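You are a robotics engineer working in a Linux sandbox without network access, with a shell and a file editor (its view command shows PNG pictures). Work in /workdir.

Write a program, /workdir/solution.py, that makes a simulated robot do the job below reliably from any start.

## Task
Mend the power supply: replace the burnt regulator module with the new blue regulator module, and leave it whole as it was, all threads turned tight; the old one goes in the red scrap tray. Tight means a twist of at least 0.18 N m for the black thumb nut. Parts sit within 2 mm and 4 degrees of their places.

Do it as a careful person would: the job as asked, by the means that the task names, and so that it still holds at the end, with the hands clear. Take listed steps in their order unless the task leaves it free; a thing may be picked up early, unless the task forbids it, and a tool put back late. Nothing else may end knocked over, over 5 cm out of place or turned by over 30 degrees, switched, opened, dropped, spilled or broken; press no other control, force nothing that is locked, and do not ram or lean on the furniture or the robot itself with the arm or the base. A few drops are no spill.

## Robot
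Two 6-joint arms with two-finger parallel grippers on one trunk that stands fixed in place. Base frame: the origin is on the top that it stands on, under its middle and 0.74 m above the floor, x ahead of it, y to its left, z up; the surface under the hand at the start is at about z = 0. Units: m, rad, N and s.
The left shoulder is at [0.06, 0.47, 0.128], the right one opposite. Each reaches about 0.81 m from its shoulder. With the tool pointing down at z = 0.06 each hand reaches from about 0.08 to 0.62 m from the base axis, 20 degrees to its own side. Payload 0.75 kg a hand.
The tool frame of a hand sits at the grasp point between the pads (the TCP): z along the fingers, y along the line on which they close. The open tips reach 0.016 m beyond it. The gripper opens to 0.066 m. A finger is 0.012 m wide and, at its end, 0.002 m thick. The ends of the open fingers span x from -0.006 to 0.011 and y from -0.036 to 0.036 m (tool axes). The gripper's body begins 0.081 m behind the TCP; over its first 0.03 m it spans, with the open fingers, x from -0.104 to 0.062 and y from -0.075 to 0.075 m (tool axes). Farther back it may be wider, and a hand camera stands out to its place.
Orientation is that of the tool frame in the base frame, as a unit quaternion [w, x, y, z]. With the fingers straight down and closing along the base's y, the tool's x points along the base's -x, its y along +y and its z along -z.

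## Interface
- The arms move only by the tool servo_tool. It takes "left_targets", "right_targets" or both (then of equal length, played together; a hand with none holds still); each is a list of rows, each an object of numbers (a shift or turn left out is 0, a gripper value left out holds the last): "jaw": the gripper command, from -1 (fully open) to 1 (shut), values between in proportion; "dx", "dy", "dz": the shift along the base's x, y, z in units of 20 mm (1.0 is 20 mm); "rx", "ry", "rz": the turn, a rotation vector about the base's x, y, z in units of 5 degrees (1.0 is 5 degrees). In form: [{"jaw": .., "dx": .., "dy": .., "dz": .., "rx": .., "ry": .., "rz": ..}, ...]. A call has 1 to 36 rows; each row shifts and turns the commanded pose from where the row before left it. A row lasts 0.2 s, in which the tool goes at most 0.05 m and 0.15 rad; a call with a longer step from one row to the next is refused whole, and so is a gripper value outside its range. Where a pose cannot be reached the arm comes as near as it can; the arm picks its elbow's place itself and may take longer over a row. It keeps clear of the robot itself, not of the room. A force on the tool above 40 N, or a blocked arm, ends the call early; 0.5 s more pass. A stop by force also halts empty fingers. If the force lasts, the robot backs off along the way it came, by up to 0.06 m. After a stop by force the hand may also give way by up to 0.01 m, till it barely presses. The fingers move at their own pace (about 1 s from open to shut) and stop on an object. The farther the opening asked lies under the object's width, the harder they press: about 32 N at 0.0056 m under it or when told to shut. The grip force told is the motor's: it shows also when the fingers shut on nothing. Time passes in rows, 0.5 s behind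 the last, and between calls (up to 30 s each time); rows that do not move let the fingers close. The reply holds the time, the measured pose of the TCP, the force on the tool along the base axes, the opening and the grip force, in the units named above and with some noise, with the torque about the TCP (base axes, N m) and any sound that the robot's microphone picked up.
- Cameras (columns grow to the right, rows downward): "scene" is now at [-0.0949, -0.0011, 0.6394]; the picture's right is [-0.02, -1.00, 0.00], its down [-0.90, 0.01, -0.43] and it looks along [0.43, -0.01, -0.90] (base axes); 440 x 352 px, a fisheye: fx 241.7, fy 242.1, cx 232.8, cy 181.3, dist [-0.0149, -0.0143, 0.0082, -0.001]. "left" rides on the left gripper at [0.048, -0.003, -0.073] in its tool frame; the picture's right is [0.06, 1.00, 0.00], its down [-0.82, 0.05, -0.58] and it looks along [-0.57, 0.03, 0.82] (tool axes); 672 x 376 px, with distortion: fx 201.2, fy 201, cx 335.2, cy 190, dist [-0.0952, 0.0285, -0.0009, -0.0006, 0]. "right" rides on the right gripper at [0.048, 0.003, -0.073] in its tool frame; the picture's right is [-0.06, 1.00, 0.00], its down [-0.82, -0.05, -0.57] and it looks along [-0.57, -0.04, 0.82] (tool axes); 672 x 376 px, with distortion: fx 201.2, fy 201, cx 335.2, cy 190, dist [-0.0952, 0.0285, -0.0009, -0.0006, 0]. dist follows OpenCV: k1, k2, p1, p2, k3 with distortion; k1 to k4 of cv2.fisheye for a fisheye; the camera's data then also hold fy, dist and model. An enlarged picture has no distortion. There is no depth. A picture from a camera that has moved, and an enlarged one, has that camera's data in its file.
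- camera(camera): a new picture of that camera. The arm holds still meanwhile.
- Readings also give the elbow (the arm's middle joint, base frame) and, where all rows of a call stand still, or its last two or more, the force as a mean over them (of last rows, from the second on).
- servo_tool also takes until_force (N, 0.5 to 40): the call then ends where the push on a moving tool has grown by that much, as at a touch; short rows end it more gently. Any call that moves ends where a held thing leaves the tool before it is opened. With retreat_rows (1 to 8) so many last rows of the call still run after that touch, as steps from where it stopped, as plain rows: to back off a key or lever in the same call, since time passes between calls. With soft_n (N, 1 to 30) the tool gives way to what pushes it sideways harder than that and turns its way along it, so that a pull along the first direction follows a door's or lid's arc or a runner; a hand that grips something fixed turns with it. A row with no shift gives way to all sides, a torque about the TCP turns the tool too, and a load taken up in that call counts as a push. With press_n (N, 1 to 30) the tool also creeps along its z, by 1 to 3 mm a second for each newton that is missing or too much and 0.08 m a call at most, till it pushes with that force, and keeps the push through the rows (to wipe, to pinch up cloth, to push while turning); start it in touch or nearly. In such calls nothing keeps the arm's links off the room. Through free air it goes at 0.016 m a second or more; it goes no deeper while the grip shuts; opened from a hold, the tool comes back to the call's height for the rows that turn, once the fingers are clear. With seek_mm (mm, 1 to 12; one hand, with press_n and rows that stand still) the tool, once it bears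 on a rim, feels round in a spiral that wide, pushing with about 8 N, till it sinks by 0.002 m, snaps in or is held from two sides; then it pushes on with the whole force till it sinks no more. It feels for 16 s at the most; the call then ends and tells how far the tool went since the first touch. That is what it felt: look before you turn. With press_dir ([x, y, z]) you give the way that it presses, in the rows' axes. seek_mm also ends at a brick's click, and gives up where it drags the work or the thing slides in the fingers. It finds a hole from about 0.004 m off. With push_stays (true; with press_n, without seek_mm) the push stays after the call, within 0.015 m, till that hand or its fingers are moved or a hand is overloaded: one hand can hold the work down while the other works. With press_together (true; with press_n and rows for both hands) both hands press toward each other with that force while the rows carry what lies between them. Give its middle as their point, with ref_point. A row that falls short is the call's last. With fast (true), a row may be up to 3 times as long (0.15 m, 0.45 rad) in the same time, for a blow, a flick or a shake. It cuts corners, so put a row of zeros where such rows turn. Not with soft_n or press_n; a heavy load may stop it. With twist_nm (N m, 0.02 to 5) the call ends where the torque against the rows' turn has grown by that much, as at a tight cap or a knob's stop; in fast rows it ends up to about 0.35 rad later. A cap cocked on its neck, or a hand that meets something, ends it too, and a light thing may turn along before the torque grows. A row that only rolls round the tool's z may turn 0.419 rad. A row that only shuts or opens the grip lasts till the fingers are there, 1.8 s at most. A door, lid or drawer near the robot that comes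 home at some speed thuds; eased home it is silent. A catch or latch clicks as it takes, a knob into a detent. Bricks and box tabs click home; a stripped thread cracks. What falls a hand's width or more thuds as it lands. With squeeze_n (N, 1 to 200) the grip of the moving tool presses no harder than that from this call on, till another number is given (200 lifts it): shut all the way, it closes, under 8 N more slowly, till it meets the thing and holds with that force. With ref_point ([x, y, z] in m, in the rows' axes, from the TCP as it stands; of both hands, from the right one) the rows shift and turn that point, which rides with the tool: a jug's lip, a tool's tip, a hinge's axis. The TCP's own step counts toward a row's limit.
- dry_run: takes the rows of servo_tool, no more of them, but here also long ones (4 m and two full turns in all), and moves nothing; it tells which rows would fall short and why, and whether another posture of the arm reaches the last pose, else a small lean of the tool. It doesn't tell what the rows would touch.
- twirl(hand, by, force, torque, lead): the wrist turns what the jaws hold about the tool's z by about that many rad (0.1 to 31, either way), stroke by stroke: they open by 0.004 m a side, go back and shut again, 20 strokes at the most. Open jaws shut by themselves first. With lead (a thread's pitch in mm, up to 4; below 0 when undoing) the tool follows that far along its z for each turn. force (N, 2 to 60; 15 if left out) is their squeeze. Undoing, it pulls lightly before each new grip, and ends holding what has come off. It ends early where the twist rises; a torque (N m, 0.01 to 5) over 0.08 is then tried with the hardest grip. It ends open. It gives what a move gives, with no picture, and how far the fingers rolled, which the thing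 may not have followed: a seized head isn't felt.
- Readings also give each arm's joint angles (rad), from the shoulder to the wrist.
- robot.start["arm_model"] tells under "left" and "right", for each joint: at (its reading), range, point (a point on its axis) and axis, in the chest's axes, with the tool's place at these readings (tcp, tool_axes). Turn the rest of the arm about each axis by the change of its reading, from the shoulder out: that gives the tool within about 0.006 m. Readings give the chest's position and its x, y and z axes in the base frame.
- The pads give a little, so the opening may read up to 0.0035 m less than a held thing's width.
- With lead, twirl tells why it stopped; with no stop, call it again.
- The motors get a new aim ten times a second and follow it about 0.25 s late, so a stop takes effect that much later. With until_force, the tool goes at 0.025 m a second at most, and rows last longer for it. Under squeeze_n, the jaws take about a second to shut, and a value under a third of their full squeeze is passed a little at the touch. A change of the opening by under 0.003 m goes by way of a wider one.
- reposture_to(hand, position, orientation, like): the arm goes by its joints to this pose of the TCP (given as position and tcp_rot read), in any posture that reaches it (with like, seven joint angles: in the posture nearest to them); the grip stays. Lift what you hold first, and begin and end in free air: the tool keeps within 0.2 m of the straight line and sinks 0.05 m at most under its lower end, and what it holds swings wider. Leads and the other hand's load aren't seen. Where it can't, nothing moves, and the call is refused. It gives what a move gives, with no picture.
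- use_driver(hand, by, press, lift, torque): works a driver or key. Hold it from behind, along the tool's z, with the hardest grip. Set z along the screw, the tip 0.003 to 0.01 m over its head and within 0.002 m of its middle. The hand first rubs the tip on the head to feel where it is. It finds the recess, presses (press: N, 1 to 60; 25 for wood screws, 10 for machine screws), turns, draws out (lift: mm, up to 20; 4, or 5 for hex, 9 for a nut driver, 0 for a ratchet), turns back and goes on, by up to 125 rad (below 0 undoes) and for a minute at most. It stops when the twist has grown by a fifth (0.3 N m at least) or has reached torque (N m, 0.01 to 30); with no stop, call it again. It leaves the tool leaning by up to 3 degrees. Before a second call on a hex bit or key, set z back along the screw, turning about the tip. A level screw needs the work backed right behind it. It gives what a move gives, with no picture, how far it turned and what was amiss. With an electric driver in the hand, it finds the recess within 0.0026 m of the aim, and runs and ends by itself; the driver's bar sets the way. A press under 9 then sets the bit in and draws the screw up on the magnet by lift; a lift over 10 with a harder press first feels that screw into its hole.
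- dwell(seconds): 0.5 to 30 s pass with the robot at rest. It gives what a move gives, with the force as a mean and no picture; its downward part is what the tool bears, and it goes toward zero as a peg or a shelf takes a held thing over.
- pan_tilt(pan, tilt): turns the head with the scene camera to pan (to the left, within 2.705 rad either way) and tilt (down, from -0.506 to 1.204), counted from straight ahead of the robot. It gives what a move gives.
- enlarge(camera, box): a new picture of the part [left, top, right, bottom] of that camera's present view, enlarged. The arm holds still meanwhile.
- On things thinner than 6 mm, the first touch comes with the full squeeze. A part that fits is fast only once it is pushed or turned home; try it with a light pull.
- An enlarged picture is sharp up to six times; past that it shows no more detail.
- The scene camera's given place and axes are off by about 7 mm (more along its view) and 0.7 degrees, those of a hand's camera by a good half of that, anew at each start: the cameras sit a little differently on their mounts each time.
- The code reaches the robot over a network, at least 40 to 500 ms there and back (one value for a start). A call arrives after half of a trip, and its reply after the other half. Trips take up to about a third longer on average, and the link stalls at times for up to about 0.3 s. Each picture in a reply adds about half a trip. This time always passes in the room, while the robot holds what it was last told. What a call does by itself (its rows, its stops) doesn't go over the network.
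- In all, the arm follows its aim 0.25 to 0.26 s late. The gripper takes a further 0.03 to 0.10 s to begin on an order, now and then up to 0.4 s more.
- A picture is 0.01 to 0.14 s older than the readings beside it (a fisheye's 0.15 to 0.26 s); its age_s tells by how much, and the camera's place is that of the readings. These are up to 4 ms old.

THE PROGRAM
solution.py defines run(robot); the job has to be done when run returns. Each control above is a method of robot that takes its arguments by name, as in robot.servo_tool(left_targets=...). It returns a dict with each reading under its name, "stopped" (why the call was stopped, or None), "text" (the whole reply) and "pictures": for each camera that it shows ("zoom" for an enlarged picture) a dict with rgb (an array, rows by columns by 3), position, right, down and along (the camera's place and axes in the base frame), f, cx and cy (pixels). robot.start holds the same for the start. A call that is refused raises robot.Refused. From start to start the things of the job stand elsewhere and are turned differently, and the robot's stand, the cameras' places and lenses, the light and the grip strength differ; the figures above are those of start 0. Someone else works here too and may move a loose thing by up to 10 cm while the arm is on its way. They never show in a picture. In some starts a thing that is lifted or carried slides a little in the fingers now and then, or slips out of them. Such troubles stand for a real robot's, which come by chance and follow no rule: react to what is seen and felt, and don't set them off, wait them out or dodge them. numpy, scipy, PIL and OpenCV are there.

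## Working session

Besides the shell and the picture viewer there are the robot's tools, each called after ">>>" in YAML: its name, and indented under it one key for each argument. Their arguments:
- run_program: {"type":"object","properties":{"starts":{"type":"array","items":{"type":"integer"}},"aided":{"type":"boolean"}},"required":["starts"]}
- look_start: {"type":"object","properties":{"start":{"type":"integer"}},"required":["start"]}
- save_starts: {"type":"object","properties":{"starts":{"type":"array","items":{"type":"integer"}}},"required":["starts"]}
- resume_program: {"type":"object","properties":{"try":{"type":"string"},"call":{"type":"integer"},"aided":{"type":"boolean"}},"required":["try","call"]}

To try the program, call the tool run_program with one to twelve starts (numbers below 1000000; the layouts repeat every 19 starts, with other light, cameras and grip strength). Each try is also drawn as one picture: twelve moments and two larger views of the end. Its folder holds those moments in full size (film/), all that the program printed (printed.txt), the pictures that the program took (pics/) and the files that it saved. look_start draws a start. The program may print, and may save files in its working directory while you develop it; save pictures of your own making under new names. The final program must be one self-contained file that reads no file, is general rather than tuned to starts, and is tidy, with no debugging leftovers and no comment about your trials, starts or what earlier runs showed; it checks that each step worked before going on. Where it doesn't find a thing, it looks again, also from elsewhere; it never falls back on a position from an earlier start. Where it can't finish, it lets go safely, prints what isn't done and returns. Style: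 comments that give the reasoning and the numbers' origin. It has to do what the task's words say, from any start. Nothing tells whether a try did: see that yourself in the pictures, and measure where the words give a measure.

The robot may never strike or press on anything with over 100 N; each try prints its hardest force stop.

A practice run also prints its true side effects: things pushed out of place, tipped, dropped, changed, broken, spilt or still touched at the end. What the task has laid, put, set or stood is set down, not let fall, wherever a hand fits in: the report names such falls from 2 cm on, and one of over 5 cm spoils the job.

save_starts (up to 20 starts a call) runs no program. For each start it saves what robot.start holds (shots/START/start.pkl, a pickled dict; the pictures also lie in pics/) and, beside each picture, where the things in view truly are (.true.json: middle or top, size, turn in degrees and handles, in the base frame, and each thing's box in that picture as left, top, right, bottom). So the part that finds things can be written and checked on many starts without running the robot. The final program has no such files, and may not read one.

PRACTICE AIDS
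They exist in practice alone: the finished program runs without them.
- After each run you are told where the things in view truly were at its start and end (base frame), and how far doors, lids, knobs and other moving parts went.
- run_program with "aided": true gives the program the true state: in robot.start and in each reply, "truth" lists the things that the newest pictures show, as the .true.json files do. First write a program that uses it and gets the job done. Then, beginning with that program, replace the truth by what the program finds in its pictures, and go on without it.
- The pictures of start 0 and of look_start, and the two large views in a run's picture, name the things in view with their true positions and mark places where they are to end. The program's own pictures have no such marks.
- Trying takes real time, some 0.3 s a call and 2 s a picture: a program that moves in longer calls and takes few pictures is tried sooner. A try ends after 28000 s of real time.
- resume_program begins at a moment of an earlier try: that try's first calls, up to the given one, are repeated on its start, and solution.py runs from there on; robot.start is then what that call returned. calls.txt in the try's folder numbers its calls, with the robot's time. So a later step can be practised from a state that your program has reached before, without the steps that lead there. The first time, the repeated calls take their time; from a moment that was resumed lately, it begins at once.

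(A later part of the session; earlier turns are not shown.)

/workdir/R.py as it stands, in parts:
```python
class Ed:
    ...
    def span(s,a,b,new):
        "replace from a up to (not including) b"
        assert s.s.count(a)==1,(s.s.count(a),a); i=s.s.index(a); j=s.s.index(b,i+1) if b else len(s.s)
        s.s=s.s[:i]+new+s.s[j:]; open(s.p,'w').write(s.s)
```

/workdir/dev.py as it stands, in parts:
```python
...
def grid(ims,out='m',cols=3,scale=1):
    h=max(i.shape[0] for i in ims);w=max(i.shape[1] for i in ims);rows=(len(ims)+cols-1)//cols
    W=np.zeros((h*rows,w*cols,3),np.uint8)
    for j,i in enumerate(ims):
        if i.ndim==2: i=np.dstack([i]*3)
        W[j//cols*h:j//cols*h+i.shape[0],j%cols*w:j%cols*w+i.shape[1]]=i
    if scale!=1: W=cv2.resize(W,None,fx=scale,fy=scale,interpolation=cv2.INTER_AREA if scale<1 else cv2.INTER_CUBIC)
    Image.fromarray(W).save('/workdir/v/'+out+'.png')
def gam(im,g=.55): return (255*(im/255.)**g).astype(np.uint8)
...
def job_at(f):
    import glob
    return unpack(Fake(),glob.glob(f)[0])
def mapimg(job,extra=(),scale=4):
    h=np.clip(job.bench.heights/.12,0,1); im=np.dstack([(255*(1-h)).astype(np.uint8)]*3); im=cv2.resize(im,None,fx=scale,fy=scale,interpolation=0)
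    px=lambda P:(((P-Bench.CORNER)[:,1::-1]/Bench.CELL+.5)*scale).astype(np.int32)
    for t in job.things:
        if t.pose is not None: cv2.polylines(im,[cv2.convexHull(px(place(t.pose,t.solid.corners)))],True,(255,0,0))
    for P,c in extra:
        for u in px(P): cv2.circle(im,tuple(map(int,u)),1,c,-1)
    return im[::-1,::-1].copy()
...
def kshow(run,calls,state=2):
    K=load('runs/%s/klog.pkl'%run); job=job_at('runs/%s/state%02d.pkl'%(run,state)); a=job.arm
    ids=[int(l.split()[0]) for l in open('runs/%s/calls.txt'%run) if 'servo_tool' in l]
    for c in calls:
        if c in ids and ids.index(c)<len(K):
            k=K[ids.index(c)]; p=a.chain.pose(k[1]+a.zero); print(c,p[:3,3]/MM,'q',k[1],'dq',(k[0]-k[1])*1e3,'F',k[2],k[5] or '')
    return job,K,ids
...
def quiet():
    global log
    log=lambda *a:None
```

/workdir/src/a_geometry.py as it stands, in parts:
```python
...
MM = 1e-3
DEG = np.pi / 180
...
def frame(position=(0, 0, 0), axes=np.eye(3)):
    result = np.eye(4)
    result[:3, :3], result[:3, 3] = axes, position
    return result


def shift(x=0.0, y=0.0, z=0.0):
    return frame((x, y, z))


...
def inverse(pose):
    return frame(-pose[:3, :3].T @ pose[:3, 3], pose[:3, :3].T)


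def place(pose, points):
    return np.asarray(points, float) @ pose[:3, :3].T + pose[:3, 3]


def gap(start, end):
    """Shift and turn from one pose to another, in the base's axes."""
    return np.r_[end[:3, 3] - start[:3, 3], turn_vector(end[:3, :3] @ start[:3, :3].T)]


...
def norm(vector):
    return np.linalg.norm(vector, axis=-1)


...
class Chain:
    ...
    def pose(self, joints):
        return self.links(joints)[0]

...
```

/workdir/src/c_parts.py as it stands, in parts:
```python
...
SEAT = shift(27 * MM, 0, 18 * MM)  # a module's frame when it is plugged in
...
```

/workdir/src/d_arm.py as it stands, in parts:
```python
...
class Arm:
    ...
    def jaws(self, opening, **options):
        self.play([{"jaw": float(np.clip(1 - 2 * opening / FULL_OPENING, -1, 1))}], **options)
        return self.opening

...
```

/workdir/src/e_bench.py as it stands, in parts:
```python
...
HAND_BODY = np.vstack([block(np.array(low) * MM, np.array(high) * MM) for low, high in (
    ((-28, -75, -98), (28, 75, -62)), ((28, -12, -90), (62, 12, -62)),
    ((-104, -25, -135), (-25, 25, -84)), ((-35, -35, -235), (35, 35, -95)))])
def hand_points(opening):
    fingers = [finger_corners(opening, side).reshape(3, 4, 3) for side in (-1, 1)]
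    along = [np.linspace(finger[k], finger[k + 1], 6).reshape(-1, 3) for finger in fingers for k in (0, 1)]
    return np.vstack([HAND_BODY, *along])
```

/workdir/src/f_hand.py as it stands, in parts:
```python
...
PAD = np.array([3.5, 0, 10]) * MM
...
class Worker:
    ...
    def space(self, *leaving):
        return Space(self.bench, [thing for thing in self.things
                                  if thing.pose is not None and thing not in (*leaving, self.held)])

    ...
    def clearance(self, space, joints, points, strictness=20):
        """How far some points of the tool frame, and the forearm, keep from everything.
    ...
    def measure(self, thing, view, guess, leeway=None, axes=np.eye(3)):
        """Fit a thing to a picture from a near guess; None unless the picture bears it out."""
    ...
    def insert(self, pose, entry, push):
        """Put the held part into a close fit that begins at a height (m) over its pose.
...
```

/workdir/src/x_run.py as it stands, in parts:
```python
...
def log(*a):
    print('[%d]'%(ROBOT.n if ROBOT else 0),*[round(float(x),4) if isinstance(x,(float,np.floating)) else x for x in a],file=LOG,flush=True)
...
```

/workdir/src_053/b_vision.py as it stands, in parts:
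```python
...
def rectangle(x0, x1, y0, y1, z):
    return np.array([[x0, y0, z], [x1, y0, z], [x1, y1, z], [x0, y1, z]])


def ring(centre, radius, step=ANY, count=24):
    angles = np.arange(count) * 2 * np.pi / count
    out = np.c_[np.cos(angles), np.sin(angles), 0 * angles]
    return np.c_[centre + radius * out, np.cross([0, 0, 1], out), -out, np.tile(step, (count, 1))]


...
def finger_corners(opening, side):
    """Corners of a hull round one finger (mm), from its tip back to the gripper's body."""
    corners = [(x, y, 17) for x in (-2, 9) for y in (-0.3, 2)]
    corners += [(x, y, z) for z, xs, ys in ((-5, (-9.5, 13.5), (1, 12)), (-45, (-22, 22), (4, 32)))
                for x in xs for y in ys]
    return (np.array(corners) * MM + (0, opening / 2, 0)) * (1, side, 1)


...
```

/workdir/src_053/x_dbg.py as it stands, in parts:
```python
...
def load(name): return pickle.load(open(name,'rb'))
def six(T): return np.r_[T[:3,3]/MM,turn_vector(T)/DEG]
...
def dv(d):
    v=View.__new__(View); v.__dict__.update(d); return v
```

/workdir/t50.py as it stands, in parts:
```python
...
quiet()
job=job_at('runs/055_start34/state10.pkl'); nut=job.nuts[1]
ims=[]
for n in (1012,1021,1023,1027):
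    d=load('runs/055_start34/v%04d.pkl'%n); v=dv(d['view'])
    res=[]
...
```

```bash
cd /workdir && python3 - <<'E'
from dev import *
job=job_at('runs/055_start34/state10.pkl'); nut=job.nuts[1]
K=load('runs/055_start34/klog.pkl'); ids=[int(l.split()[0]) for l in open('runs/055_start34/calls.txt') if 'servo_tool' in l]
T=job.arm.chain.pose(K[ids.index(1007)][1]+job.arm.zero)
P=place(T,hand_points(0.0384))
ims=[mapimg(job,[(P[P[:,2]<.07],(0,160,0))],3)]
for n in (994,998): 
    v=dv(load('runs/055_start34/v%04d.pkl'%n)['view']); ims.append(gam(v.rgb))
ims.append(np.array(Image.open(sorted(glob.glob('runs/055_start34/film/*'))[-2]).convert('RGB').resize((672,378))))
grid(ims,cols=2)
print(job.space(nut).clearance(P))
E
ls runs/055_start34/film; ./M 055_start34 300 440 130 | grep -a "=====\|truth a thumb\|DROP\|TROUBLE" | head -20
```

```text
0.008
00_0s.png
01_57s.png
02_118s.png
03_212s.png
04_344s.png
05_525s.png
06_722s.png
07_958s.png
08_1189s.png
09_1463s.png
10_1806s.png
11_2170s.png
[327] truth a thumb nut [282.83 98.16 114.94] off [-0.17 0.16 -1.06] yaw 51.0
[331] truth a thumb nut [239.75 161.36 32.19] off [-0.25 0.36 -0.81] yaw -142.0
[337] truth a thumb nut [240. 160. 6.52] off [ 0. 1. -0.48] yaw -142.0
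[343] truth a thumb nut [239.85 159.64 6.56] off [-0.15 0.64 -0.44] yaw -143.0
[343] ===== 5 lift the cover off 631.1 cpu 51.4298
[363] DROP at row 15 [402.15 396.56 166.36]
[364] TROUBLE the cover slipped out of the fingers 11 [.py, line 1959, in lift_cover, ti, line 1803, in settle, i, line 1752, in a
```

View /workdir/v/m.png

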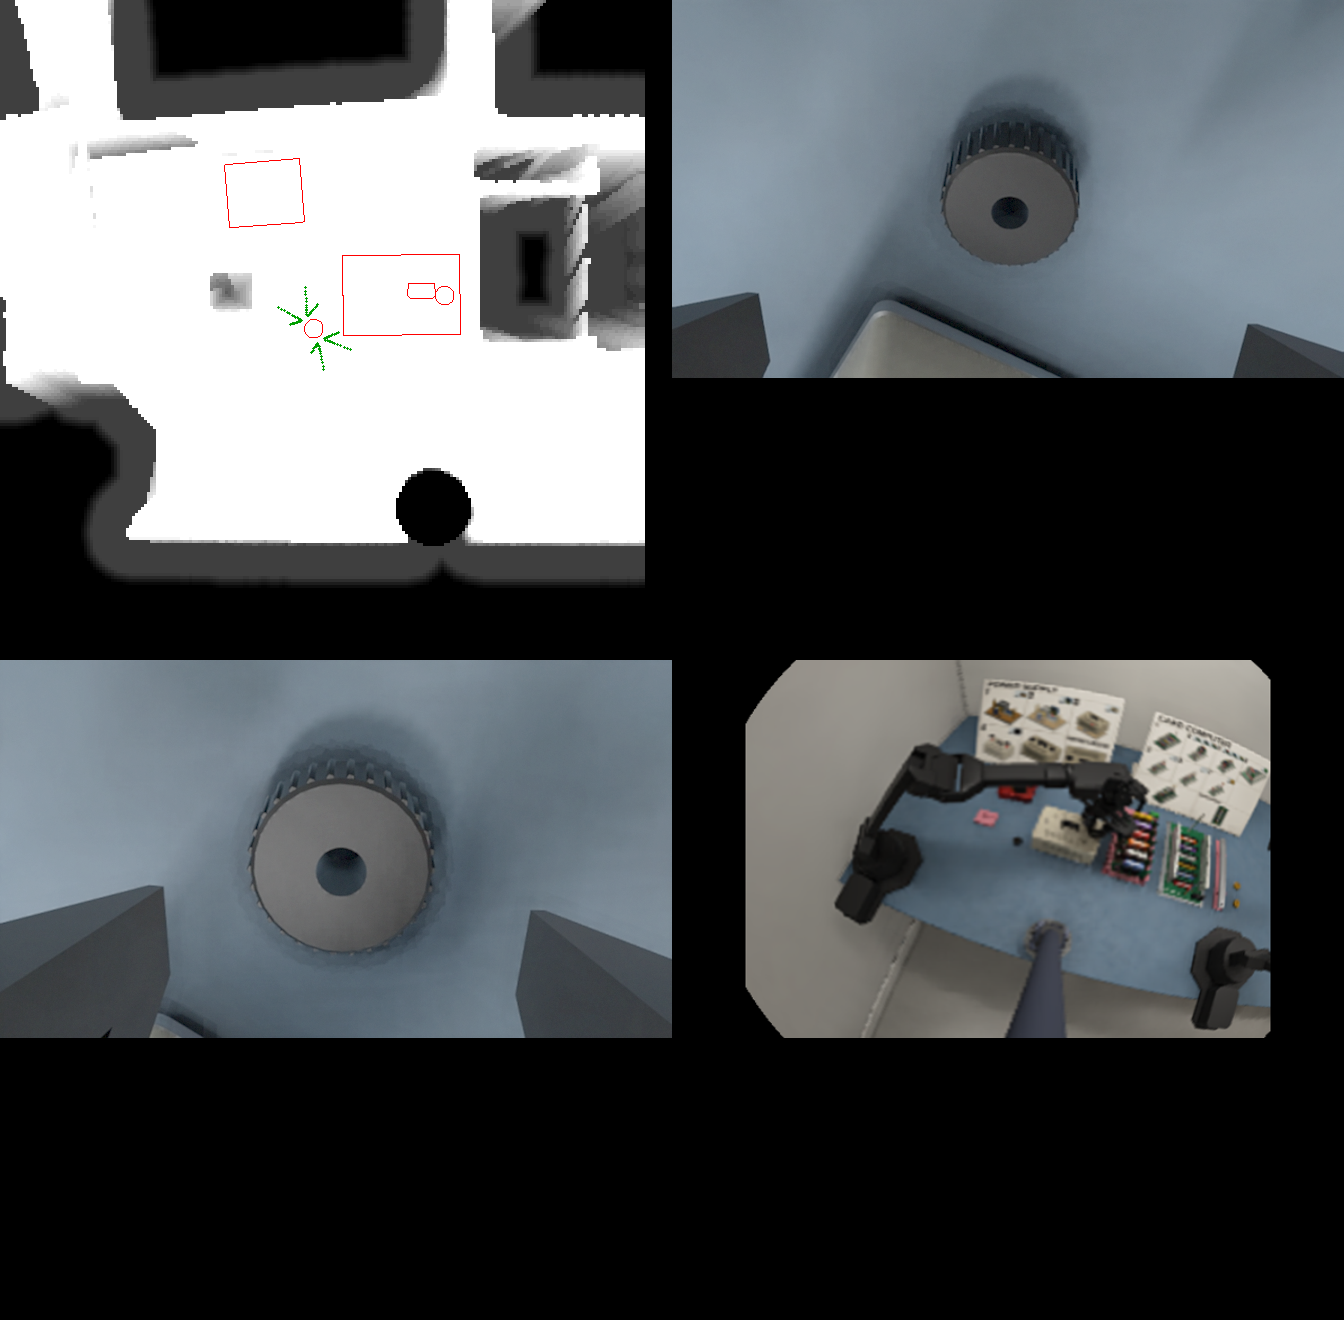

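```bash
cd /workdir && cat src/e_bench.py; cat src/c_parts.py
```

```text
# ---------------------------------------------------------------- the bench

def bare_mat(view, doubt):
    """The pixels that show bare mat, at least doubt (an angle) away from anything else."""
    brightness, blueness, greenness = np.moveaxis(view.beside_mat(), 2, 0)
    # Shadows keep the mat's hue within these bounds, and darken it by up to a half.
    mat = (np.abs(blueness) < 0.12) & (np.abs(greenness) < 0.04) & (brightness > -0.9)
    mat = cv2.morphologyEx(mat.astype(np.uint8), cv2.MORPH_OPEN, np.ones((5, 5), np.uint8))
    size = 2 * round(doubt * view.f) + 1
    return cv2.erode(mat, cv2.getStructuringElement(cv2.MORPH_ELLIPSE, (size, size))) > 0


class Bench:
    """How high the things on the bench may reach, cell by cell.

    Wherever a camera sees bare mat, all the air along its ray is free. What no ray has
    cleared counts as solid.
    """

    CELL = 4 * MM
    CORNER = np.array([-0.2, -0.28, 0])
    SHAPE = (220, 215, 75)

    def __init__(self, views):
        cells = np.moveaxis(np.indices(self.SHAPE[:2]), 0, 2) * self.CELL + self.CORNER[:2]
        heights = np.full(self.SHAPE[:2], np.inf)
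        masks = [bare_mat(view, (0.9 if view.tool is None else 0.3) * DEG) for view in views]
        for level in np.arange(0, 0.1, self.CELL):
            for view, mask in zip(views, masks):
                rest = np.nonzero(np.isinf(heights))
                pixels = view.project(np.insert(cells[rest], 2, level, 1))
                column, row = np.clip(pixels, 0, np.array(mask.shape[::-1]) - 1).round().astype(int).T
                heights[rest] = np.where(mask[row, column] & view.shows(pixels), level, np.inf)
        # The cards in their rack stand 0.09 m high; only the leaflets, which lean back at about
        # 60 degrees, rise above that.
        inland = cv2.distanceTransform((heights > 0).astype(np.uint8), cv2.DIST_L2, 5) * self.CELL
        heights = np.minimum(heights, np.clip(1.9 * inland, 0.09, 0.27))
        self.heights = cv2.morphologyEx(heights.astype(np.float32), cv2.MORPH_CLOSE, np.ones((2, 2), np.uint8))
        self.heights[norm(cells) < 0.05] = 1  # the head's mast

    def footprint(self, points, margin=0.0):
        mask = np.zeros(self.SHAPE[:2], np.uint8)
        cells = ((points - self.CORNER)[:, 1::-1] / self.CELL).round().astype(np.int32)
        cv2.fillConvexPoly(mask, cv2.convexHull(cells), 1)
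        return cv2.dilate(mask, np.ones((2 * round(margin / self.CELL) + 1,) * 2, np.uint8)) > 0

    def slope_from(self, thing):
        """The last resort for a thing that lies hard against something: take that to be a leaflet, which leans away."""
        away = cv2.distanceTransform(1 - self.footprint(place(thing.pose, thing.solid.corners)).astype(np.uint8), cv2.DIST_L2, 5)
        self.heights = np.minimum(self.heights, np.where(self.heights < 1, 1.9 * self.CELL * np.maximum(away - 2, 0), 1))

    def patches(self, earlier):
        """The areas and middles of the patches that were bare mat on an earlier map."""
        fresh = (self.heights > 0) & (cv2.dilate(earlier, np.ones((5, 5), np.uint8)) == 0)
        fresh = cv2.morphologyEx(fresh.astype(np.uint8), cv2.MORPH_OPEN, np.ones((3, 3), np.uint8))
        _, _, stats, middles = cv2.connectedComponentsWithStats(fresh)
        return [(cells * self.CELL ** 2, self.CORNER + self.CELL * np.r_[middle[::-1], 0])
                for cells, middle in zip(stats[1:, cv2.CC_STAT_AREA], middles[1:])]

    def forget(self, thing):
        """Take a thing that has been recognised off the map: its own shape is known better."""
        self.heights[self.footprint(place(thing.pose, thing.solid.corners), 8 * MM)] = 0


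class Space:
    """The distance (up to 4 cm) from any point to the bench's map and some things on it."""

    def __init__(self, bench, things):
        heights = bench.heights.copy()
        for thing in things:
            for bottom, top, _ in thing.solid.parts:
                corners = place(thing.pose, np.vstack([bottom, top]))
                heights = np.maximum(heights, bench.footprint(corners) * corners[:, 2].max())
        level = np.array([cv2.distanceTransform((heights <= (k + 0.25) * Bench.CELL).astype(np.uint8), cv2.DIST_L2, 5)
                          for k in range(Bench.SHAPE[2])])
        self.level = level[0] * Bench.CELL
        level = np.minimum(level, 10) ** 2
        self.field = level.copy()
        for k in range(1, 10):
            np.minimum(self.field[k:], level[:-k] + k * k, out=self.field[k:])

    @staticmethod
    def cells(points):
        return np.clip(((points - Bench.CORNER) / Bench.CELL).round().astype(int), 0, np.array(Bench.SHAPE) - 1).T

    def clearance(self, points):
        x, y, z = self.cells(points)
        return np.sqrt(self.field[z, x, y].min()) * Bench.CELL

    def room(self, points):
        """The distance on the mat from each point to the nearest thing."""
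        x, y, _ = self.cells(points)
        return self.level[x, y]


def block(low, high, spacing=13 * MM):
    """Points on the surface of a box."""
    axes = [np.linspace(a, b, int((b - a) / spacing) + 2) for a, b in zip(low, high)]
    points = np.array(list(itertools.product(*axes)))
    return points[(np.isclose(points, low) | np.isclose(points, high)).any(1)]


def hull(solid):
    return block(solid.corners.min(0), solid.corners.max(0))


def distance_to(solid, points):
    """How near some points, given in a solid's frame, come to the boxes round its parts."""
    boxes = (np.vstack(part[:2]) for part in solid.parts)
    return min(norm(points - np.clip(points, corners.min(0), corners.max(0))).min() for corners in boxes)


# The gripper's body in the tool frame: rail, camera, bracket and motor (mm).
HAND_BODY = np.vstack([block(np.array(low) * MM, np.array(high) * MM) for low, high in (
    ((-28, -75, -98), (28, 75, -62)), ((28, -12, -90), (62, 12, -62)),
    ((-104, -25, -135), (-25, 25, -84)), ((-35, -35, -235), (35, 35, -95)))])


def hand_points(opening):
    fingers = [finger_corners(opening, side).reshape(3, 4, 3) for side in (-1, 1)]
    along = [np.linspace(finger[k], finger[k + 1], 6).reshape(-1, 3) for finger in fingers for k in (0, 1)]
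    return np.vstack([HAND_BODY, *along])

# ---------------------------------------------------------------- the parts
# All sizes (mm) and colours were measured in the hand camera's pictures.

BLACK, WHITE, STEEL, BRASS = (43, 42, 42), (175, 178, 178), (143, 147, 149), (190, 150, 65)
BEIGE, RED, GREEN, BLUE = (195, 195, 180), (150, 55, 55), (50, 105, 75), (25, 70, 130)


class Grille:
    """Rows of 13 vents, 4 mm wide and 8 mm apart, on the x-y plane of a frame on the cover."""

    def __init__(self, face, rows, half_length):
        self.face, self.rows, self.half_length = face, rows, half_length
        self.pattern, outlines = np.zeros((91, 117), np.float32), []
        for x, y in itertools.product(range(-48, 49, 8), rows):
            self.pattern[45 + y - half_length:46 + y + half_length, 56 + x:61 + x] = 1
            outlines.append(outline(rectangle(x - 2, x + 2, y - half_length, y + half_length, 0) * MM, DARKER, 4 * MM))
        self.outlines = moved(face, np.vstack(outlines))

    def facing(self, view, pose):
        face = pose @ self.face
        return unit(view.eye - face[:3, 3]) @ face[:3, 2]

    def edges(self, view, pose, others):
        """The outlines that neither the cover itself, the fingers nor other parts hide."""
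        points = place(pose, self.outlines[:, :3])
        depth, _ = draw_on(view.eye, unit(points - view.eye), [(COVER, pose), *others])
        return self.outlines[(depth > norm(points - view.eye) - MM) & ~behind_fingers(view, points)]

    def poses(self, view, ends):
        """The cover's possible poses, if a run of slots with these ends (pixels) is one of the rows."""
        steps = norm(np.diff(ends.mean(1), axis=0))
        places = 8 * np.r_[0, np.cumsum(np.round(steps / np.median(steps)))]  # a slot may have been missed
        points = [(x - places[-1] / 2, y, 0) for x in places for y in (-self.half_length, self.half_length)]
        _, turns, shifts, _ = cv2.solvePnPGeneric(np.array(points) * MM, (ends.reshape(-1, 2) - view.centre) / view.f,
                                                  np.eye(3), None, flags=cv2.SOLVEPNP_IPPE)
        return [view.pose @ nudge(np.r_[at.ravel(), way.ravel()]) @ shift(y=-row * MM) @ inverse(self.face)
                for way, at in zip(turns, shifts) for row in self.rows]

    def find(self, view, guess, others=()):
        """The cover's pose by these vents, from a guess within 3 cm and 12 degrees; None if they are not there."""
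        best, image = (-1, None), np.where(finger_mask(view), 0, tone(view.rgb).mean(2))
        for yaw in np.arange(-12, 13, 3) * DEG:
            plane = guess @ self.face @ spin(z=yaw)
            grey = view.flatten(plane, (0.1, 0.085), MM, image)
            dents = cv2.morphologyEx(grey, cv2.MORPH_BLACKHAT, np.ones((1, 9), np.uint8))
            dents = np.where(dents < 0.7, np.minimum(dents, 0.2), 0).astype(np.float32)
            _, score, _, (x, y) = cv2.minMaxLoc(cv2.matchTemplate(dents, self.pattern, cv2.TM_CCOEFF_NORMED))
            if score > best[0]:
                best = (score, plane @ shift((x - 42) * MM, (y - 40) * MM) @ inverse(self.face))

        def fit_from(starts, *reaches):
            fits = [Fit([view], start, lambda view, pose: self.edges(view, pose, others), np.array(reaches) * MM)
                    for start in starts]
            return max(fits, key=lambda fit: 2 * fit.matched - fit.expected)

        fit = fit_from((best[1], guess), 3, 2, 1)
        for span in (5, 1):  # the pattern repeats, so try its neighbours too
            fit = fit_from([fit.pose @ shift(k * 8 * MM) for k in range(-span, span + 1)], 1, 0.5)
        return fit if fit.share > 0.85 and fit.matched > 100 else None


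# The supply's frame lies on the table under its middle, x along its length, towards the socket.
COVER_TOP = 73 * MM
STUDS = (shift(58 * MM), shift(-58 * MM))
STUD_TIP = ring(np.array([0, 0, 83.5 * MM]), 2.1 * MM, LIGHTER)  # the bright flat inside its chamfer
SEAT = shift(27 * MM, 0, 18 * MM)  # a module's frame when it is plugged in
CHASSIS = Solid(
    box(-78, 78, -53, 53, 0, 6, STEEL), box(-74, 74, -49, 49, 6, 12.5, (150, 118, 76)),
    box(-46.3, 0.2, -1.4, 43.3, 12.5, 53.8, (81, 83, 83)), box(-46.5, 0.4, 12.3, 29.6, 50, 54, WHITE),
    box(-33, -11, -6.2, -1.4, 19, 44, (150, 120, 40)), box(-5.6, 5.6, -39.6, -28.4, 12.5, 20, BLACK),
    rod(-26, -29, 12.3, 12.5, 49.7, (45, 55, 95)), rod(-26, -29, 9.6, 49, 49.9, WHITE),
    box(2, 46, -5, 5, 12.5, 25, WHITE), box(10, 44, 7, 14, 12.5, 33, (75, 115, 175)),
    *[rod(x, 0, 5.7, 12.5, 70, BRASS, 6) for x in (-58, 58)],
    *[rod(x, 0, 3, 70, 83.5, STEEL, 10) for x in (-58, 58)])
COVER = Solid(box(-78, 78, -53, 53, 8.5, 73, BEIGE), box(-22, 22, -7, 7, 73, 97, BLACK))
TOP_VENTS = Grille(shift(z=COVER_TOP), (-32, 32), 10)
SIDE_VENTS = Grille(shift(0, 53 * MM, 41.5 * MM) @ spin(x=-np.pi / 2), (0,), 15)
NUT = Solid(rod(0, 0, 6, 0, 5, BLACK, 12), rod(0, 0, 12.3, 5, 12.2, BLACK, 36),
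            [rod(0, 0, 12.3, 12.2, 13, BLACK, 36)[0], *rod(0, 0, 11.4, 12.2, 13, BLACK, 36)[1:]],  # the chamfer
            rod(0, 0, 3.3, 12, 13.05, (12, 12, 12), 16), spacing=2 * MM)
TRAY_FLOOR = 4 * MM
TRAY = Solid(box(-47, 47, -39, 39, 0, 4, (130, 50, 50)), box(-50, -47, -42, 42, 0, 28, RED),
             box(47, 50, -42, 42, 0, 28, RED), box(-47, 47, -42, -39, 0, 28, RED), box(-47, 47, 39, 42, 0, 28, RED))


def module_solid(board, capacitor, sink):
    """A regulator module: z up from the end of its tab, x across it, y towards the heat sink."""
    return Solid(box(-15, 9, -0.8, 0.8, 0, 8, (150, 130, 70)), box(-19, 19, -0.8, 0.8, 8, 46, board),
                 box(-15, 15, -5.1, -0.8, 28, 44, (50, 48, 48)), box(-17, 17, 0.8, 3.3, 15, 46, sink),
                 *[rod(x, 19, 4, -5.1, -0.8, capacitor, 12, axis=1) for x in (-10, 0, 10)],
                 *[box(x - 0.7, x + 0.7, 3.3, 15.3, 15, 46, sink) for x in np.linspace(-16.2, 16.2, 7)],
                 spacing=1.5 * MM)


NEW_MODULE = module_solid(GREEN, (200, 160, 55), BLUE)
OLD_MODULE = module_solid((58, 54, 42), BLACK, BLACK)
SMALL = (NUT, NEW_MODULE, OLD_MODULE)
# Which way is down when a module lies still. On its side it leans on the board's edge and a fin.
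FACE_UP, FACE_DOWN, ON_SIDE, ON_OTHER_SIDE, ON_HEAD = (0, 1, 0), (0, -1, 0), (14.5, 2.1, 0), (-14.5, 2.1, 0), (0, 0, 1)
MODULE_DOWNS = (FACE_UP, FACE_DOWN, ON_SIDE, ON_OTHER_SIDE, ON_HEAD)
UPRIGHT = (0, 0, -1)
# A part that has fallen may lean any way (these directions lie 23 degrees apart) and lie on top of another.
ANY_DOWN = [(np.sqrt(1 - z * z) * np.cos(2.4 * k), np.sqrt(1 - z * z) * np.sin(2.4 * k), z)
            for k, z in enumerate(np.linspace(-1, 1, 80))]
FALL_LEVELS = (0, 0.02, 0.045, 0.07)
STRESS = np.float32([1, 1, 2])  # greenness varies about half as much as the other tints do


class Thing:
    """A part of the job, the ways it can lie, and where it was last known to be."""

    def __init__(self, name, solid, downs=(UPRIGHT,), symmetry=1, after_a_fall=()):
        self.name, self.solid, self.symmetry = name, solid, symmetry
        self.rests = [self.resting(down) for down in (*downs, *after_a_fall)]
        self.usual_rests = self.rests[:len(downs)]
        self.radius = norm(solid.corners - solid.middle).max()
        self.doubt = 0.02 + 0.4 * self.radius  # how far it may lie from the middle of its patch on the map
        self.pose, self.fallen = None, False
        self.front = np.zeros(3)  # its x axis when last seen, to tell alike ends apart
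        self.mount = None  # its pose on the chassis, while it is part of the supply

    def resting(self, down):
        """The thing's pose when it lies over the origin with a direction of its own pointing down."""
        pose = frame(axes=Rotation.align_vectors([UPRIGHT], [down])[0].as_matrix())
        x, y, _ = place(pose, self.solid.middle)
        return shift(-x, -y, -place(pose, self.solid.corners)[:, 2].min()) @ pose

    def nearest_rest(self, pose, eye):
        """The pose of rest on the mat that looks the most like a pose to an eye."""
        rest = max(self.rests, key=lambda rest: rest[2, :3] @ pose[2, :3])
        sight = place(pose, self.solid.middle) - eye
        x, y, _ = eye + sight * (place(rest, self.solid.middle)[2] - eye[2]) / sight[2]
        return standing(x, y, heading(pose @ inverse(rest))) @ rest

    def lies(self, down):
        """Whether it lies with a direction of its own pointing down."""
        return self.pose[2, :3] @ unit(np.array(down)) < -np.cos(20 * DEG)

    def likeness(self, view, pose, others):
        """How well its drawing agrees with a picture, from 1 down."""
        pixels = view.project(place(pose, self.solid.corners))
        pixels = np.dstack(np.meshgrid(*np.linspace(pixels.min(0), pixels.max(0), 36).T)).reshape(-1, 2)
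        pixels = pixels[view.shows(pixels)]
        seen = view.beside_mat()[tuple(pixels.astype(int).T[::-1])] * STRESS
        drawn = (tint(draw_on(view.eye, view.rays(pixels), [(self.solid, pose), *others])[1]) - tint(TABLE)) * STRESS
        return 2 * np.nansum(seen * drawn) / (np.nansum(seen ** 2 + drawn ** 2) + 1e-9)

    def matches(self, view, image, start, half, yaws, detail, count):
        """Scored poses within half (m) of a pose, by matching drawings with a bird's-eye view."""
        cell, border, found = self.radius / detail, round(1.2 * detail), []
        size = 2 * border + 1
        centre = place(start, self.solid.middle)
        centre[2] = 0.8 * place(start, self.solid.corners)[:, 2].max()
        flat = view.flatten(frame(centre), (half + border * cell,) * 2, cell, image)
        spread = cv2.boxFilter((flat * flat).sum(2), -1, (size, size), normalize=False)[border:-border, border:-border]
        grid = np.moveaxis(np.indices((size, size))[::-1] - border, 0, 2).reshape(-1, 2) * cell
        rays = unit(np.insert(grid, 2, 0, 1) + centre - view.eye)
        for yaw in yaws * DEG:
            pose = frame(centre) @ spin(z=yaw) @ frame(-centre) @ start
            drawing = tint(self.solid.cast(pose, view.eye, rays)[1]) - tint(TABLE)
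            drawing = cv2.GaussianBlur(drawing.reshape(size, size, 3) * STRESS, (0, 0), 0.6)
            # Like a correlation, but a match in contrast counts too.
            scores = 2 * cv2.matchTemplate(flat, drawing, cv2.TM_CCORR) / (spread + (drawing ** 2).sum())
            for _ in range(count):
                _, score, _, at = cv2.minMaxLoc(scores)
                found.append((score, shift(*(np.array(at) - len(scores) // 2) * cell) @ pose))
                cv2.circle(scores, at, detail, -1, -1)
        return found

    def ranked(self, view, image, centre, half, rests, stride, count=1):
        """Scored poses, the best first, that show within half (m) of where a point does."""
        yaws, found = np.arange(0, 359 / self.symmetry, stride), []
        for rest in rests:
            drop = view.eye[2] - place(rest, self.solid.middle)[2]
            x, y, _ = view.eye + (centre - view.eye) * drop / (view.eye[2] - centre[2])
            found += self.matches(view, image, shift(x, y) @ rest, half, yaws, 14, count)
        return sorted(found, key=lambda match: -match[0])

    def guesses(self, view, centre, half, count):
        """The likeliest places near a point, with the thing in any of its usual rests."""
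        best = []
        for score, pose in self.ranked(view, silhouettes(view), centre, half, self.usual_rests, 12, count):
            middle = place(pose, self.solid.middle)
            if len(best) < count and all(norm(middle - place(other, self.solid.middle)) > self.radius for _, other in best):
                best.append((score, pose))
        return best

    def close_guesses(self, view, image, centre):
        """The likeliest poses near a point, two for each rest, good to about a millimetre."""
        for rest in self.usual_rests:
            found = [pose for _, pose in self.ranked(view, image, centre, self.doubt, [rest], 12)]
            for pose in found[:1] + [pose for pose in found if norm(gap(found[0], pose)[3:]) > 1][:1]:
                yield max(self.matches(view, image, pose, 6 * MM, np.arange(-8, 9, 2), 40, 1), key=lambda match: match[0])[1]

    def tumbles(self, view, image, centre):
        """The likeliest poses near a point for a thing that may lean any way, drawn onto its outline."""
        leans = self.rests + [self.resting(down) for down in ANY_DOWN]
        found = self.ranked(view, image, centre, self.doubt, [shift(z=level) @ lean for level in FALL_LEVELS for lean in leans], 20)
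        return [Fit([view], pose, self.solid.edges, np.array([0.15, 0.1, 0.06]) * self.radius).pose for _, pose in found[:20]]


def silhouettes(view, leaving=()):
    """How a picture differs from the bare mat, with some (solid, pose) pairs wiped out."""
    image = np.nan_to_num(view.beside_mat()) * STRESS
    for solid, pose in leaving:
        cv2.fillConvexPoly(image, cv2.convexHull(view.project(place(pose, solid.corners)).astype(np.int32)), (0, 0, 0))
    return image


def slot_runs(view):
    """Runs of like dark slots side by side in a picture, as the pixels of each slot's two ends."""
    grey = cv2.GaussianBlur(np.where(finger_mask(view), 0, tone(view.rgb).mean(2)).astype(np.float32), (0, 0), 0.5)
    dents = cv2.morphologyEx(grey, cv2.MORPH_BLACKHAT, cv2.getStructuringElement(cv2.MORPH_ELLIPSE, (15, 15)))
    labels, slots = ndimage.label(dents > 0.14)[0], []
    for rows, columns in ndimage.value_indices(labels, ignore_value=0).values():
        if 15 < len(rows) < 1000:
            spreads, axes = np.linalg.eigh(np.cov(columns, rows))
            if spreads[1] > 4 * spreads[0]:
                slots.append([(columns.mean(), rows.mean()), axes[:, 1] * np.sqrt(3 * spreads[1])])
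    middles, halves = np.reshape(slots, (-1, 2, 2)).transpose(1, 0, 2)
    alike = np.minimum(norm(halves[:, None] - halves), norm(halves[:, None] + halves)) < 0.3 * norm(halves)
    count, runs = connected_components(alike & (norm(middles[:, None] - middles) < 1.4 * norm(halves)), False)
    for run in (np.flatnonzero(runs == k) for k in range(count)):
        if 7 <= len(run) <= 13:
            across = halves[run] * np.sign(halves[run] @ halves[run[0]])[:, None]
            order = np.argsort(middles[run] @ (across.mean(0)[::-1] * (-1, 1)))
            yield np.stack([middles[run] - across, middles[run] + across], 1)[order]


def cover_guesses(view, near):
    """Poses for the cover, however it lies; its pictures on the leaflet would come out deep under the bench."""
    poses = [pose for ends in slot_runs(view) for vents in (TOP_VENTS, SIDE_VENTS) for pose in vents.poses(view, ends)]
    return [pose for pose in poses if norm(place(pose, COVER.middle) - near) < 0.15 and place(pose, COVER.corners)[:, 2].min() > -0.03]


def find_cover(view, guess, others):
    """The cover's pose by the vents on its top or, if that is turned away, on its side."""
    if TOP_VENTS.facing(view, guess) > 0.45:
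        return TOP_VENTS.find(view, guess, others)
    turned = spin(z=np.pi * (SIDE_VENTS.facing(view, guess) < 0))
    fit = SIDE_VENTS.facing(view, guess @ turned) > 0.45 and SIDE_VENTS.find(view, guess @ turned, others)
    if not fit:
        return None

    def edges(view, pose):
        return np.vstack([SIDE_VENTS.edges(view, pose, others), COVER.edges(view, pose, others)])

    # One row of vents tells neither how the cover leans nor on which hand its top lies; its outline does.
    starts = [fit.pose @ SIDE_VENTS.face @ spin(z=flip) @ spin(x=lean) @ inverse(SIDE_VENTS.face)
              for flip in (0, np.pi) for lean in (0, -0.15, 0.15)]
    fit = max((Fit([view], start, edges, np.array([3, 1.5, 0.8, 0.5]) * MM) for start in starts),
              key=lambda fit: 3 * fit.matched - 2 * fit.expected)
    fit.pose = fit.pose @ turned
    return fit
```

```bash
cd /workdir && python3 - <<'E'
from dev import *
job=job_at('runs/055_start34/state10.pkl'); nut=job.nuts[1]
K=load('runs/055_start34/klog.pkl'); ids=[int(l.split()[0]) for l in open('runs/055_start34/calls.txt') if 'servo_tool' in l]
C=place(job.cover.pose,rectangle(-.078,.078,-.053,.053,.073))
for c in (987,988,989,990,1005,1006,1007,1009):
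    T=job.arm.chain.pose(K[ids.index(c)][1]+job.arm.zero)
    L=place(inverse(T),C); k=norm(L[:,:2]).argmin(); print(c,L[k]/MM, 'F tool',T[:3,:3].T@K[ids.index(c)][2])
print(six(job.cover.pose), six(job.home))
E
grep -a "truth the cover\|truth the chassis" runs/055_start34/log.txt | awk '{print $1,$3,$4,$5,$6,$7,$8,$NF}' | awk 'NR%4==1' | head -20
```

```text
987 [-23.56 -31.5  -36.05] F tool [ 3.66  1.49 -0.4 ]
988 [-23.74 -30.84 -44.39] F tool [ 10.54   1.13 -16.41]
989 [-24.09 -30.42 -45.28] F tool [ 13.94   1.93 -21.27]
990 [-24.43 -30.09 -46.35] F tool [ 18.22   1.92 -24.18]
1005 [-24.71 -31.15 -47.09] F tool [  6.35   1.74 -12.95]
1006 [-25.34 -30.44 -48.76] F tool [  9.44   1.83 -16.31]
1007 [-25.6  -30.17 -49.86] F tool [ 12.74   1.64 -20.24]
1009 [-26.15 -26.54 -52.46] F tool [10.56 -2.51 -8.29]
[284.74  43.02  -0.13   0.3    0.   -89.33] [290.18  36.44   0.     0.     0.   -87.83]
[70] the cover [290.18 36.44 52.75] off -88.0
[157] the cover [289.92 36.42 52.37] off -88.0
[346] the cover [288.63 38.53 52.83] off -86.0
[532] the cover [414.62 364.34 45.24] off -83.0
[556] the chassis [288.64 38.76 41.49] off -86.0
[651] the chassis [287.42 39.45 41.49] off -87.0
[688] the chassis [287.82 39.8 41.52] off -87.0
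[733] the cover [320.67 379.67 45.02] off -23.0
[759] the cover [283.36 42.89 130.83] off -89.0
[793] the cover [120. 100. 44.25] off -59.0
[818] the cover [120.38 101.21 81.31] off -59.0
[870] the cover [286.45 41.29 52.8 ] -88.0
[1063] the cover [285.57 42.71 52.58] off -90.0
```

```bash
cd /workdir && grep -a -A1 "!!.*left the tool" runs/*/log.txt | grep -av "!!" | grep -av "^--" | cut -c1-130; cat R.py; ls runs/*/state07.pkl | wc -l
```

```text
runs/039_start2/log.txt-[95] TROUBLE the new module slipped out of the fingers 6 [' line 1633, in turn_new_module', 'on.py", line 
runs/040_start2/log.txt-[332] TROUBLE the cover slipped out of the fingers 5 ['.py", line 1803, in lift_cover', 'lution.py", line 
runs/041_start1/log.txt-[552] TROUBLE the cover slipped out of the fingers 7 ['y", line 1926, in put_cover_on', 'tion.py", line 12
runs/044_start3/log.txt-[262] TROUBLE a thumb nut slipped out of the fingers 7 ['on.py", line 2026, in <lambda>', 'on.py", line 17
runs/044_start4/log.txt-[219] TROUBLE a thumb nut slipped out of the fingers 7 ['on.py", line 2026, in <lambda>', 'on.py", line 17
runs/044_start4/log.txt-[268] TROUBLE a thumb nut slipped out of the fingers 7 ['on.py", line 2026, in <lambda>', 'on.py", line 17
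runs/044_start4/log.txt-[295] TROUBLE a thumb nut slipped out of the fingers 7 ['on.py", line 2026, in <lambda>', 'on.py", line 17
runs/044_start4/log.txt-[366]   fit a thumb nut 18 0.16 0.62 [-1.78  1.79 -2.89 -0.01 -0.   -0.  ]
runs/047_start1/log.txt-[673] TROUBLE the cover slipped out of the fingers 8 ['y", line 1970, in put_cover_on', 'tion.py", line 12
runs/050_start5/log.txt-[128] TROUBLE the new module slipped out of the fingers 7 [' line 1687, in turn_new_module', 'on.py", line
runs/050_start8/log.txt-[489] TROUBLE the cover slipped out of the fingers 8 ['y", line 1968, in put_cover_on', 'lution.py", line 
runs/053_start10/log.txt-[620] TROUBLE the cover slipped out of the fingers 7 ['y", line 1982, in put_cover_on', 'tion.py", line 1
runs/053_start18/log.txt-[507] TROUBLE the cover slipped out of the fingers 7 ['y", line 1982, in put_cover_on', 'tion.py", line 1
runs/054_start8/log.txt-[95] TROUBLE the new module slipped out of the fingers 9 [' line 1723, in turn_new_module', 'ion.py", line
runs/055_start22/log.txt-[409] TROUBLE the cover slipped out of the fingers 9 ['.py", line 1957, in lift_cover', 'lution.py", line
runs/055_start22/log.txt-[1089] TROUBLE the cover slipped out of the fingers 9 ['y", line 2059, in put_cover_on', 'lution.py", lin
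runs/055_start33/log.txt-[374] TROUBLE the hand was stopped: stopped in row 1 (left hand): the held thing left the tool; the comma
class Ed:
    def __init__(s,f): s.p='/workdir/src/'+f+'.py'; s.s=open(s.p).read()
    def __call__(s,a,b):
        assert a and s.s.count(a)==1,(s.s.count(a),a)
        s.s=s.s.replace(a,b); open(s.p,'w').write(s.s)
    def span(s,a,b,new):
        "replace from a up to (not including) b"
        assert s.s.count(a)==1,(s.s.count(a),a); i=s.s.index(a); j=s.s.index(b,i+1) if b else len(s.s)
        s.s=s.s[:i]+new+s.s[j:]; open(s.p,'w').write(s.s)
26
```

```bash
cd /workdir && cp -r src src_055 && python3 - <<'E'
import sys; sys.path.insert(0,'/workdir')
from R import Ed
r=Ed('e_bench')
r.span("def hand_points(opening):",None,'''def hand_points(opening):
    """Points on the gripper's body and along the faces of both fingers, in the tool frame."""
    fingers = [finger_corners(opening, side).reshape(3, 4, 3) for side in (-1, 1)]
    rings = [np.hstack(np.linspace(finger, finger[:, (1, 3, 0, 2)], 3, endpoint=False)) for finger in fingers]
    along = [np.linspace(ring[k], ring[k + 1], 6).reshape(-1, 3) for ring in rings for k in (0, 1)]
    return np.vstack([HAND_BODY, *along])
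''')
r=Ed('f_hand')
r('''        self.held, self.grip, self.in_hand, thing.fallen = thing, grip, inverse(arm.pose) @ thing.pose, False
''','''        in_hand = inverse(arm.pose) @ thing.pose
        self.in_hand = shift(y=-place(in_hand @ grip.pose, PAD)[1]) @ in_hand  # the fingers centre it
        self.held, self.grip, thing.fallen = thing, grip, False
''')
r('''            if thing.mount is None:
                thing.pose, thing.fallen = None, True
''','''            self.arm.jaws(self.grip.opening)
            if thing.mount is None:
                thing.pose, thing.fallen = None, True
''')
r('''            if abs(short) < 1.5 * MM:
''','''            if abs(short) < 1.5 * MM or self.arm.load > 6:
''')
E
sed -i 's/ring\[k\], ring\[k + 1\], 6).reshape(-1, 3) for ring in rings/rim[k], rim[k + 1], 6).reshape(-1, 3) for rim in rims/; s/    rings = \[np.hstack/    rims = [np.hstack/' src/e_bench.py
cat > t51.py <<'E'
from dev import *
quiet()
import re
print(hand_points(.03).shape)
for d in sorted(glob.glob('runs/05[3-5]_*')):
    L=open(d+'/log.txt',errors='ignore').read()
    for n,rest in re.findall(r'\[(\d+)\] seated (.*)',L):
        f=d+'/v%04d.pkl'%int(n)
        if not os.path.exists(f) or not os.path.exists(d+'/state08.pkl'): continue
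        job=job_at(d+'/state08.pkl'); new=job.new; v=dv(load(f)['view']); lee=(3*MM,3*MM,5*MM,DEG,DEG,DEG)
        out=[]
        for x,y,z in [(0,0,0),(0,0,5),(2,0,0),(-2,0,0),(0,2,0),(0,-2,0)]:
            fit=job.measure(new,v,new.pose@shift(x*MM,y*MM,z*MM),lee)
            out.append('None' if not fit else '%.2f:%.1f'%(fit.score,gap(new.pose,fit.pose)[2]/MM))
        print(d[5:],n,*out)
E
python3 t51.py
```

```text
(1040, 3)
053_start10 600 1.59:0.0 1.59:0.4 1.59:-0.2 1.35:0.1 None 1.59:0.0
053_start12 475 1.62:-1.4 1.61:-1.0 1.63:-1.5 1.61:-1.2 None 1.63:-1.2
053_start13 447 1.53:-0.8 1.52:-0.5 1.54:-1.1 1.31:-1.3 None None
053_start15 506 1.50:-1.2 1.42:0.0 1.49:-1.4 1.34:-0.5 None 1.22:-2.6
053_start17 472 1.64:-0.5 1.61:-0.1 1.64:-0.7 1.38:-0.5 None 1.64:-0.5
053_start18 483 1.60:-1.4 1.57:-0.9 1.61:-1.6 1.39:-1.3 None 1.59:-1.4
055_start20 497 1.62:-0.3 1.62:-0.1 1.62:-0.4 1.62:-0.2 None 1.62:-0.3
055_start22 1070 1.49:-0.9 1.47:-0.3 1.48:-1.1 1.34:-0.7 None 1.50:-0.8
055_start23 472 1.34:-0.9 None 1.51:-1.6 1.35:-0.7 None 1.34:-0.8
055_start31 472 1.60:-1.0 1.59:-0.5 1.60:-1.2 1.60:-0.7 None 1.60:-1.0
055_start33 547 1.48:-0.7 1.47:-0.4 1.49:-0.8 None None None
055_start34 680 None None None None None None
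055_start34 729 1.54:-0.8 1.53:-0.6 1.54:-1.0 1.34:-0.6 None 1.54:-0.8
```

```bash
cd /workdir && ./M 055_start34 660 690 140; python3 - <<'E'
from dev import *
quiet()
job=job_at('runs/055_start34/state08.pkl'); new=job.new; d=load('runs/055_start34/v0680.pkl'); v=dv(d['view']); lee=(3*MM,3*MM,5*MM,DEG,DEG,DEG)
job.chassis.pose=d['others'][0]; new.pose=job.chassis.pose@SEAT
print(six(inverse(new.pose)@d['pose']))
for x,y in itertools.product((-2,0,2),(-3,-1.5,0,1.5,3)):
    fit=job.measure(new,v,new.pose@shift(x*MM,y*MM),lee)
    print(x,y,fit and (round(fit.score,2),six(inverse(new.pose)@fit.pose)))
E
```

```text
[660] hover 0.0 0.0 [-0.24 -1.38 18.48 -0.19 0.06 -0.05]
[673] !! servo_tool [heard: snap] 
[674] truth the new module [294.24 12.98 40.61] off [ 0.24 0.98 -1.39] yaw -87.0
[678] fit the chassis 349 0.77 0.64 [ 0.12 0.04 0.06 0.05 -0.01 -0.21]
[678] truth the chassis [287.62 39.62 41.49] off [-0.38 -0.38 -0.51] yaw -87.0
[680] fit the new module 168 0.56 0.5 [ 0.83 -0.14 -5.37 -0. 0.2 0.01] x2
[680] seated None
[680] TROUBLE the new module is not home in its socket 2 [ line 2043, in plug_new_module]
[684] fit the chassis 760 0.94 0.85 [ 0.21 -0.89 -0.01 -0.08 -0.02 -0.04]
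[684] truth the chassis [287.81 38.8 41.48] off [-0.19 -1.2 -0.52] yaw -87.0
[688] fit the chassis 386 0.8 0.63 [-0.05 1.05 0.04 0.06 0.07 0.05]
[688] truth the chassis [287.82 39.8 41.52] off [-0.18 -0.2 -0.48] yaw -87.0
[ 0.39  0.79 -0.96 -0.15 -0.01 -0.05]
-2 -3 None
-2 -1.5 None
-2 0 None
-2 1.5 (np.float32(1.35), array([ 0.16,  2.7 , -0.71, -0.18,  0.17,  0.06]))
-2 3 (np.float32(1.33), array([ 0.16,  2.8 , -0.73, -0.06,  0.15,  0.06]))
0 -3 None
0 -1.5 None
0 0 None
0 1.5 (np.float32(1.34), array([ 0.39,  2.68, -0.96, -0.19,  0.01,  0.07]))
0 3 (np.float32(1.34), array([ 0.37,  2.79, -0.96, -0.06,  0.02,  0.06]))
2 -3 None
2 -1.5 None
2 0 None
2 1.5 (np.float32(1.34), array([ 0.63,  2.68, -1.21, -0.17, -0.16,  0.07]))
2 3 (np.float32(1.34), array([ 0.62,  2.78, -1.21, -0.05, -0.15,  0.07]))
```

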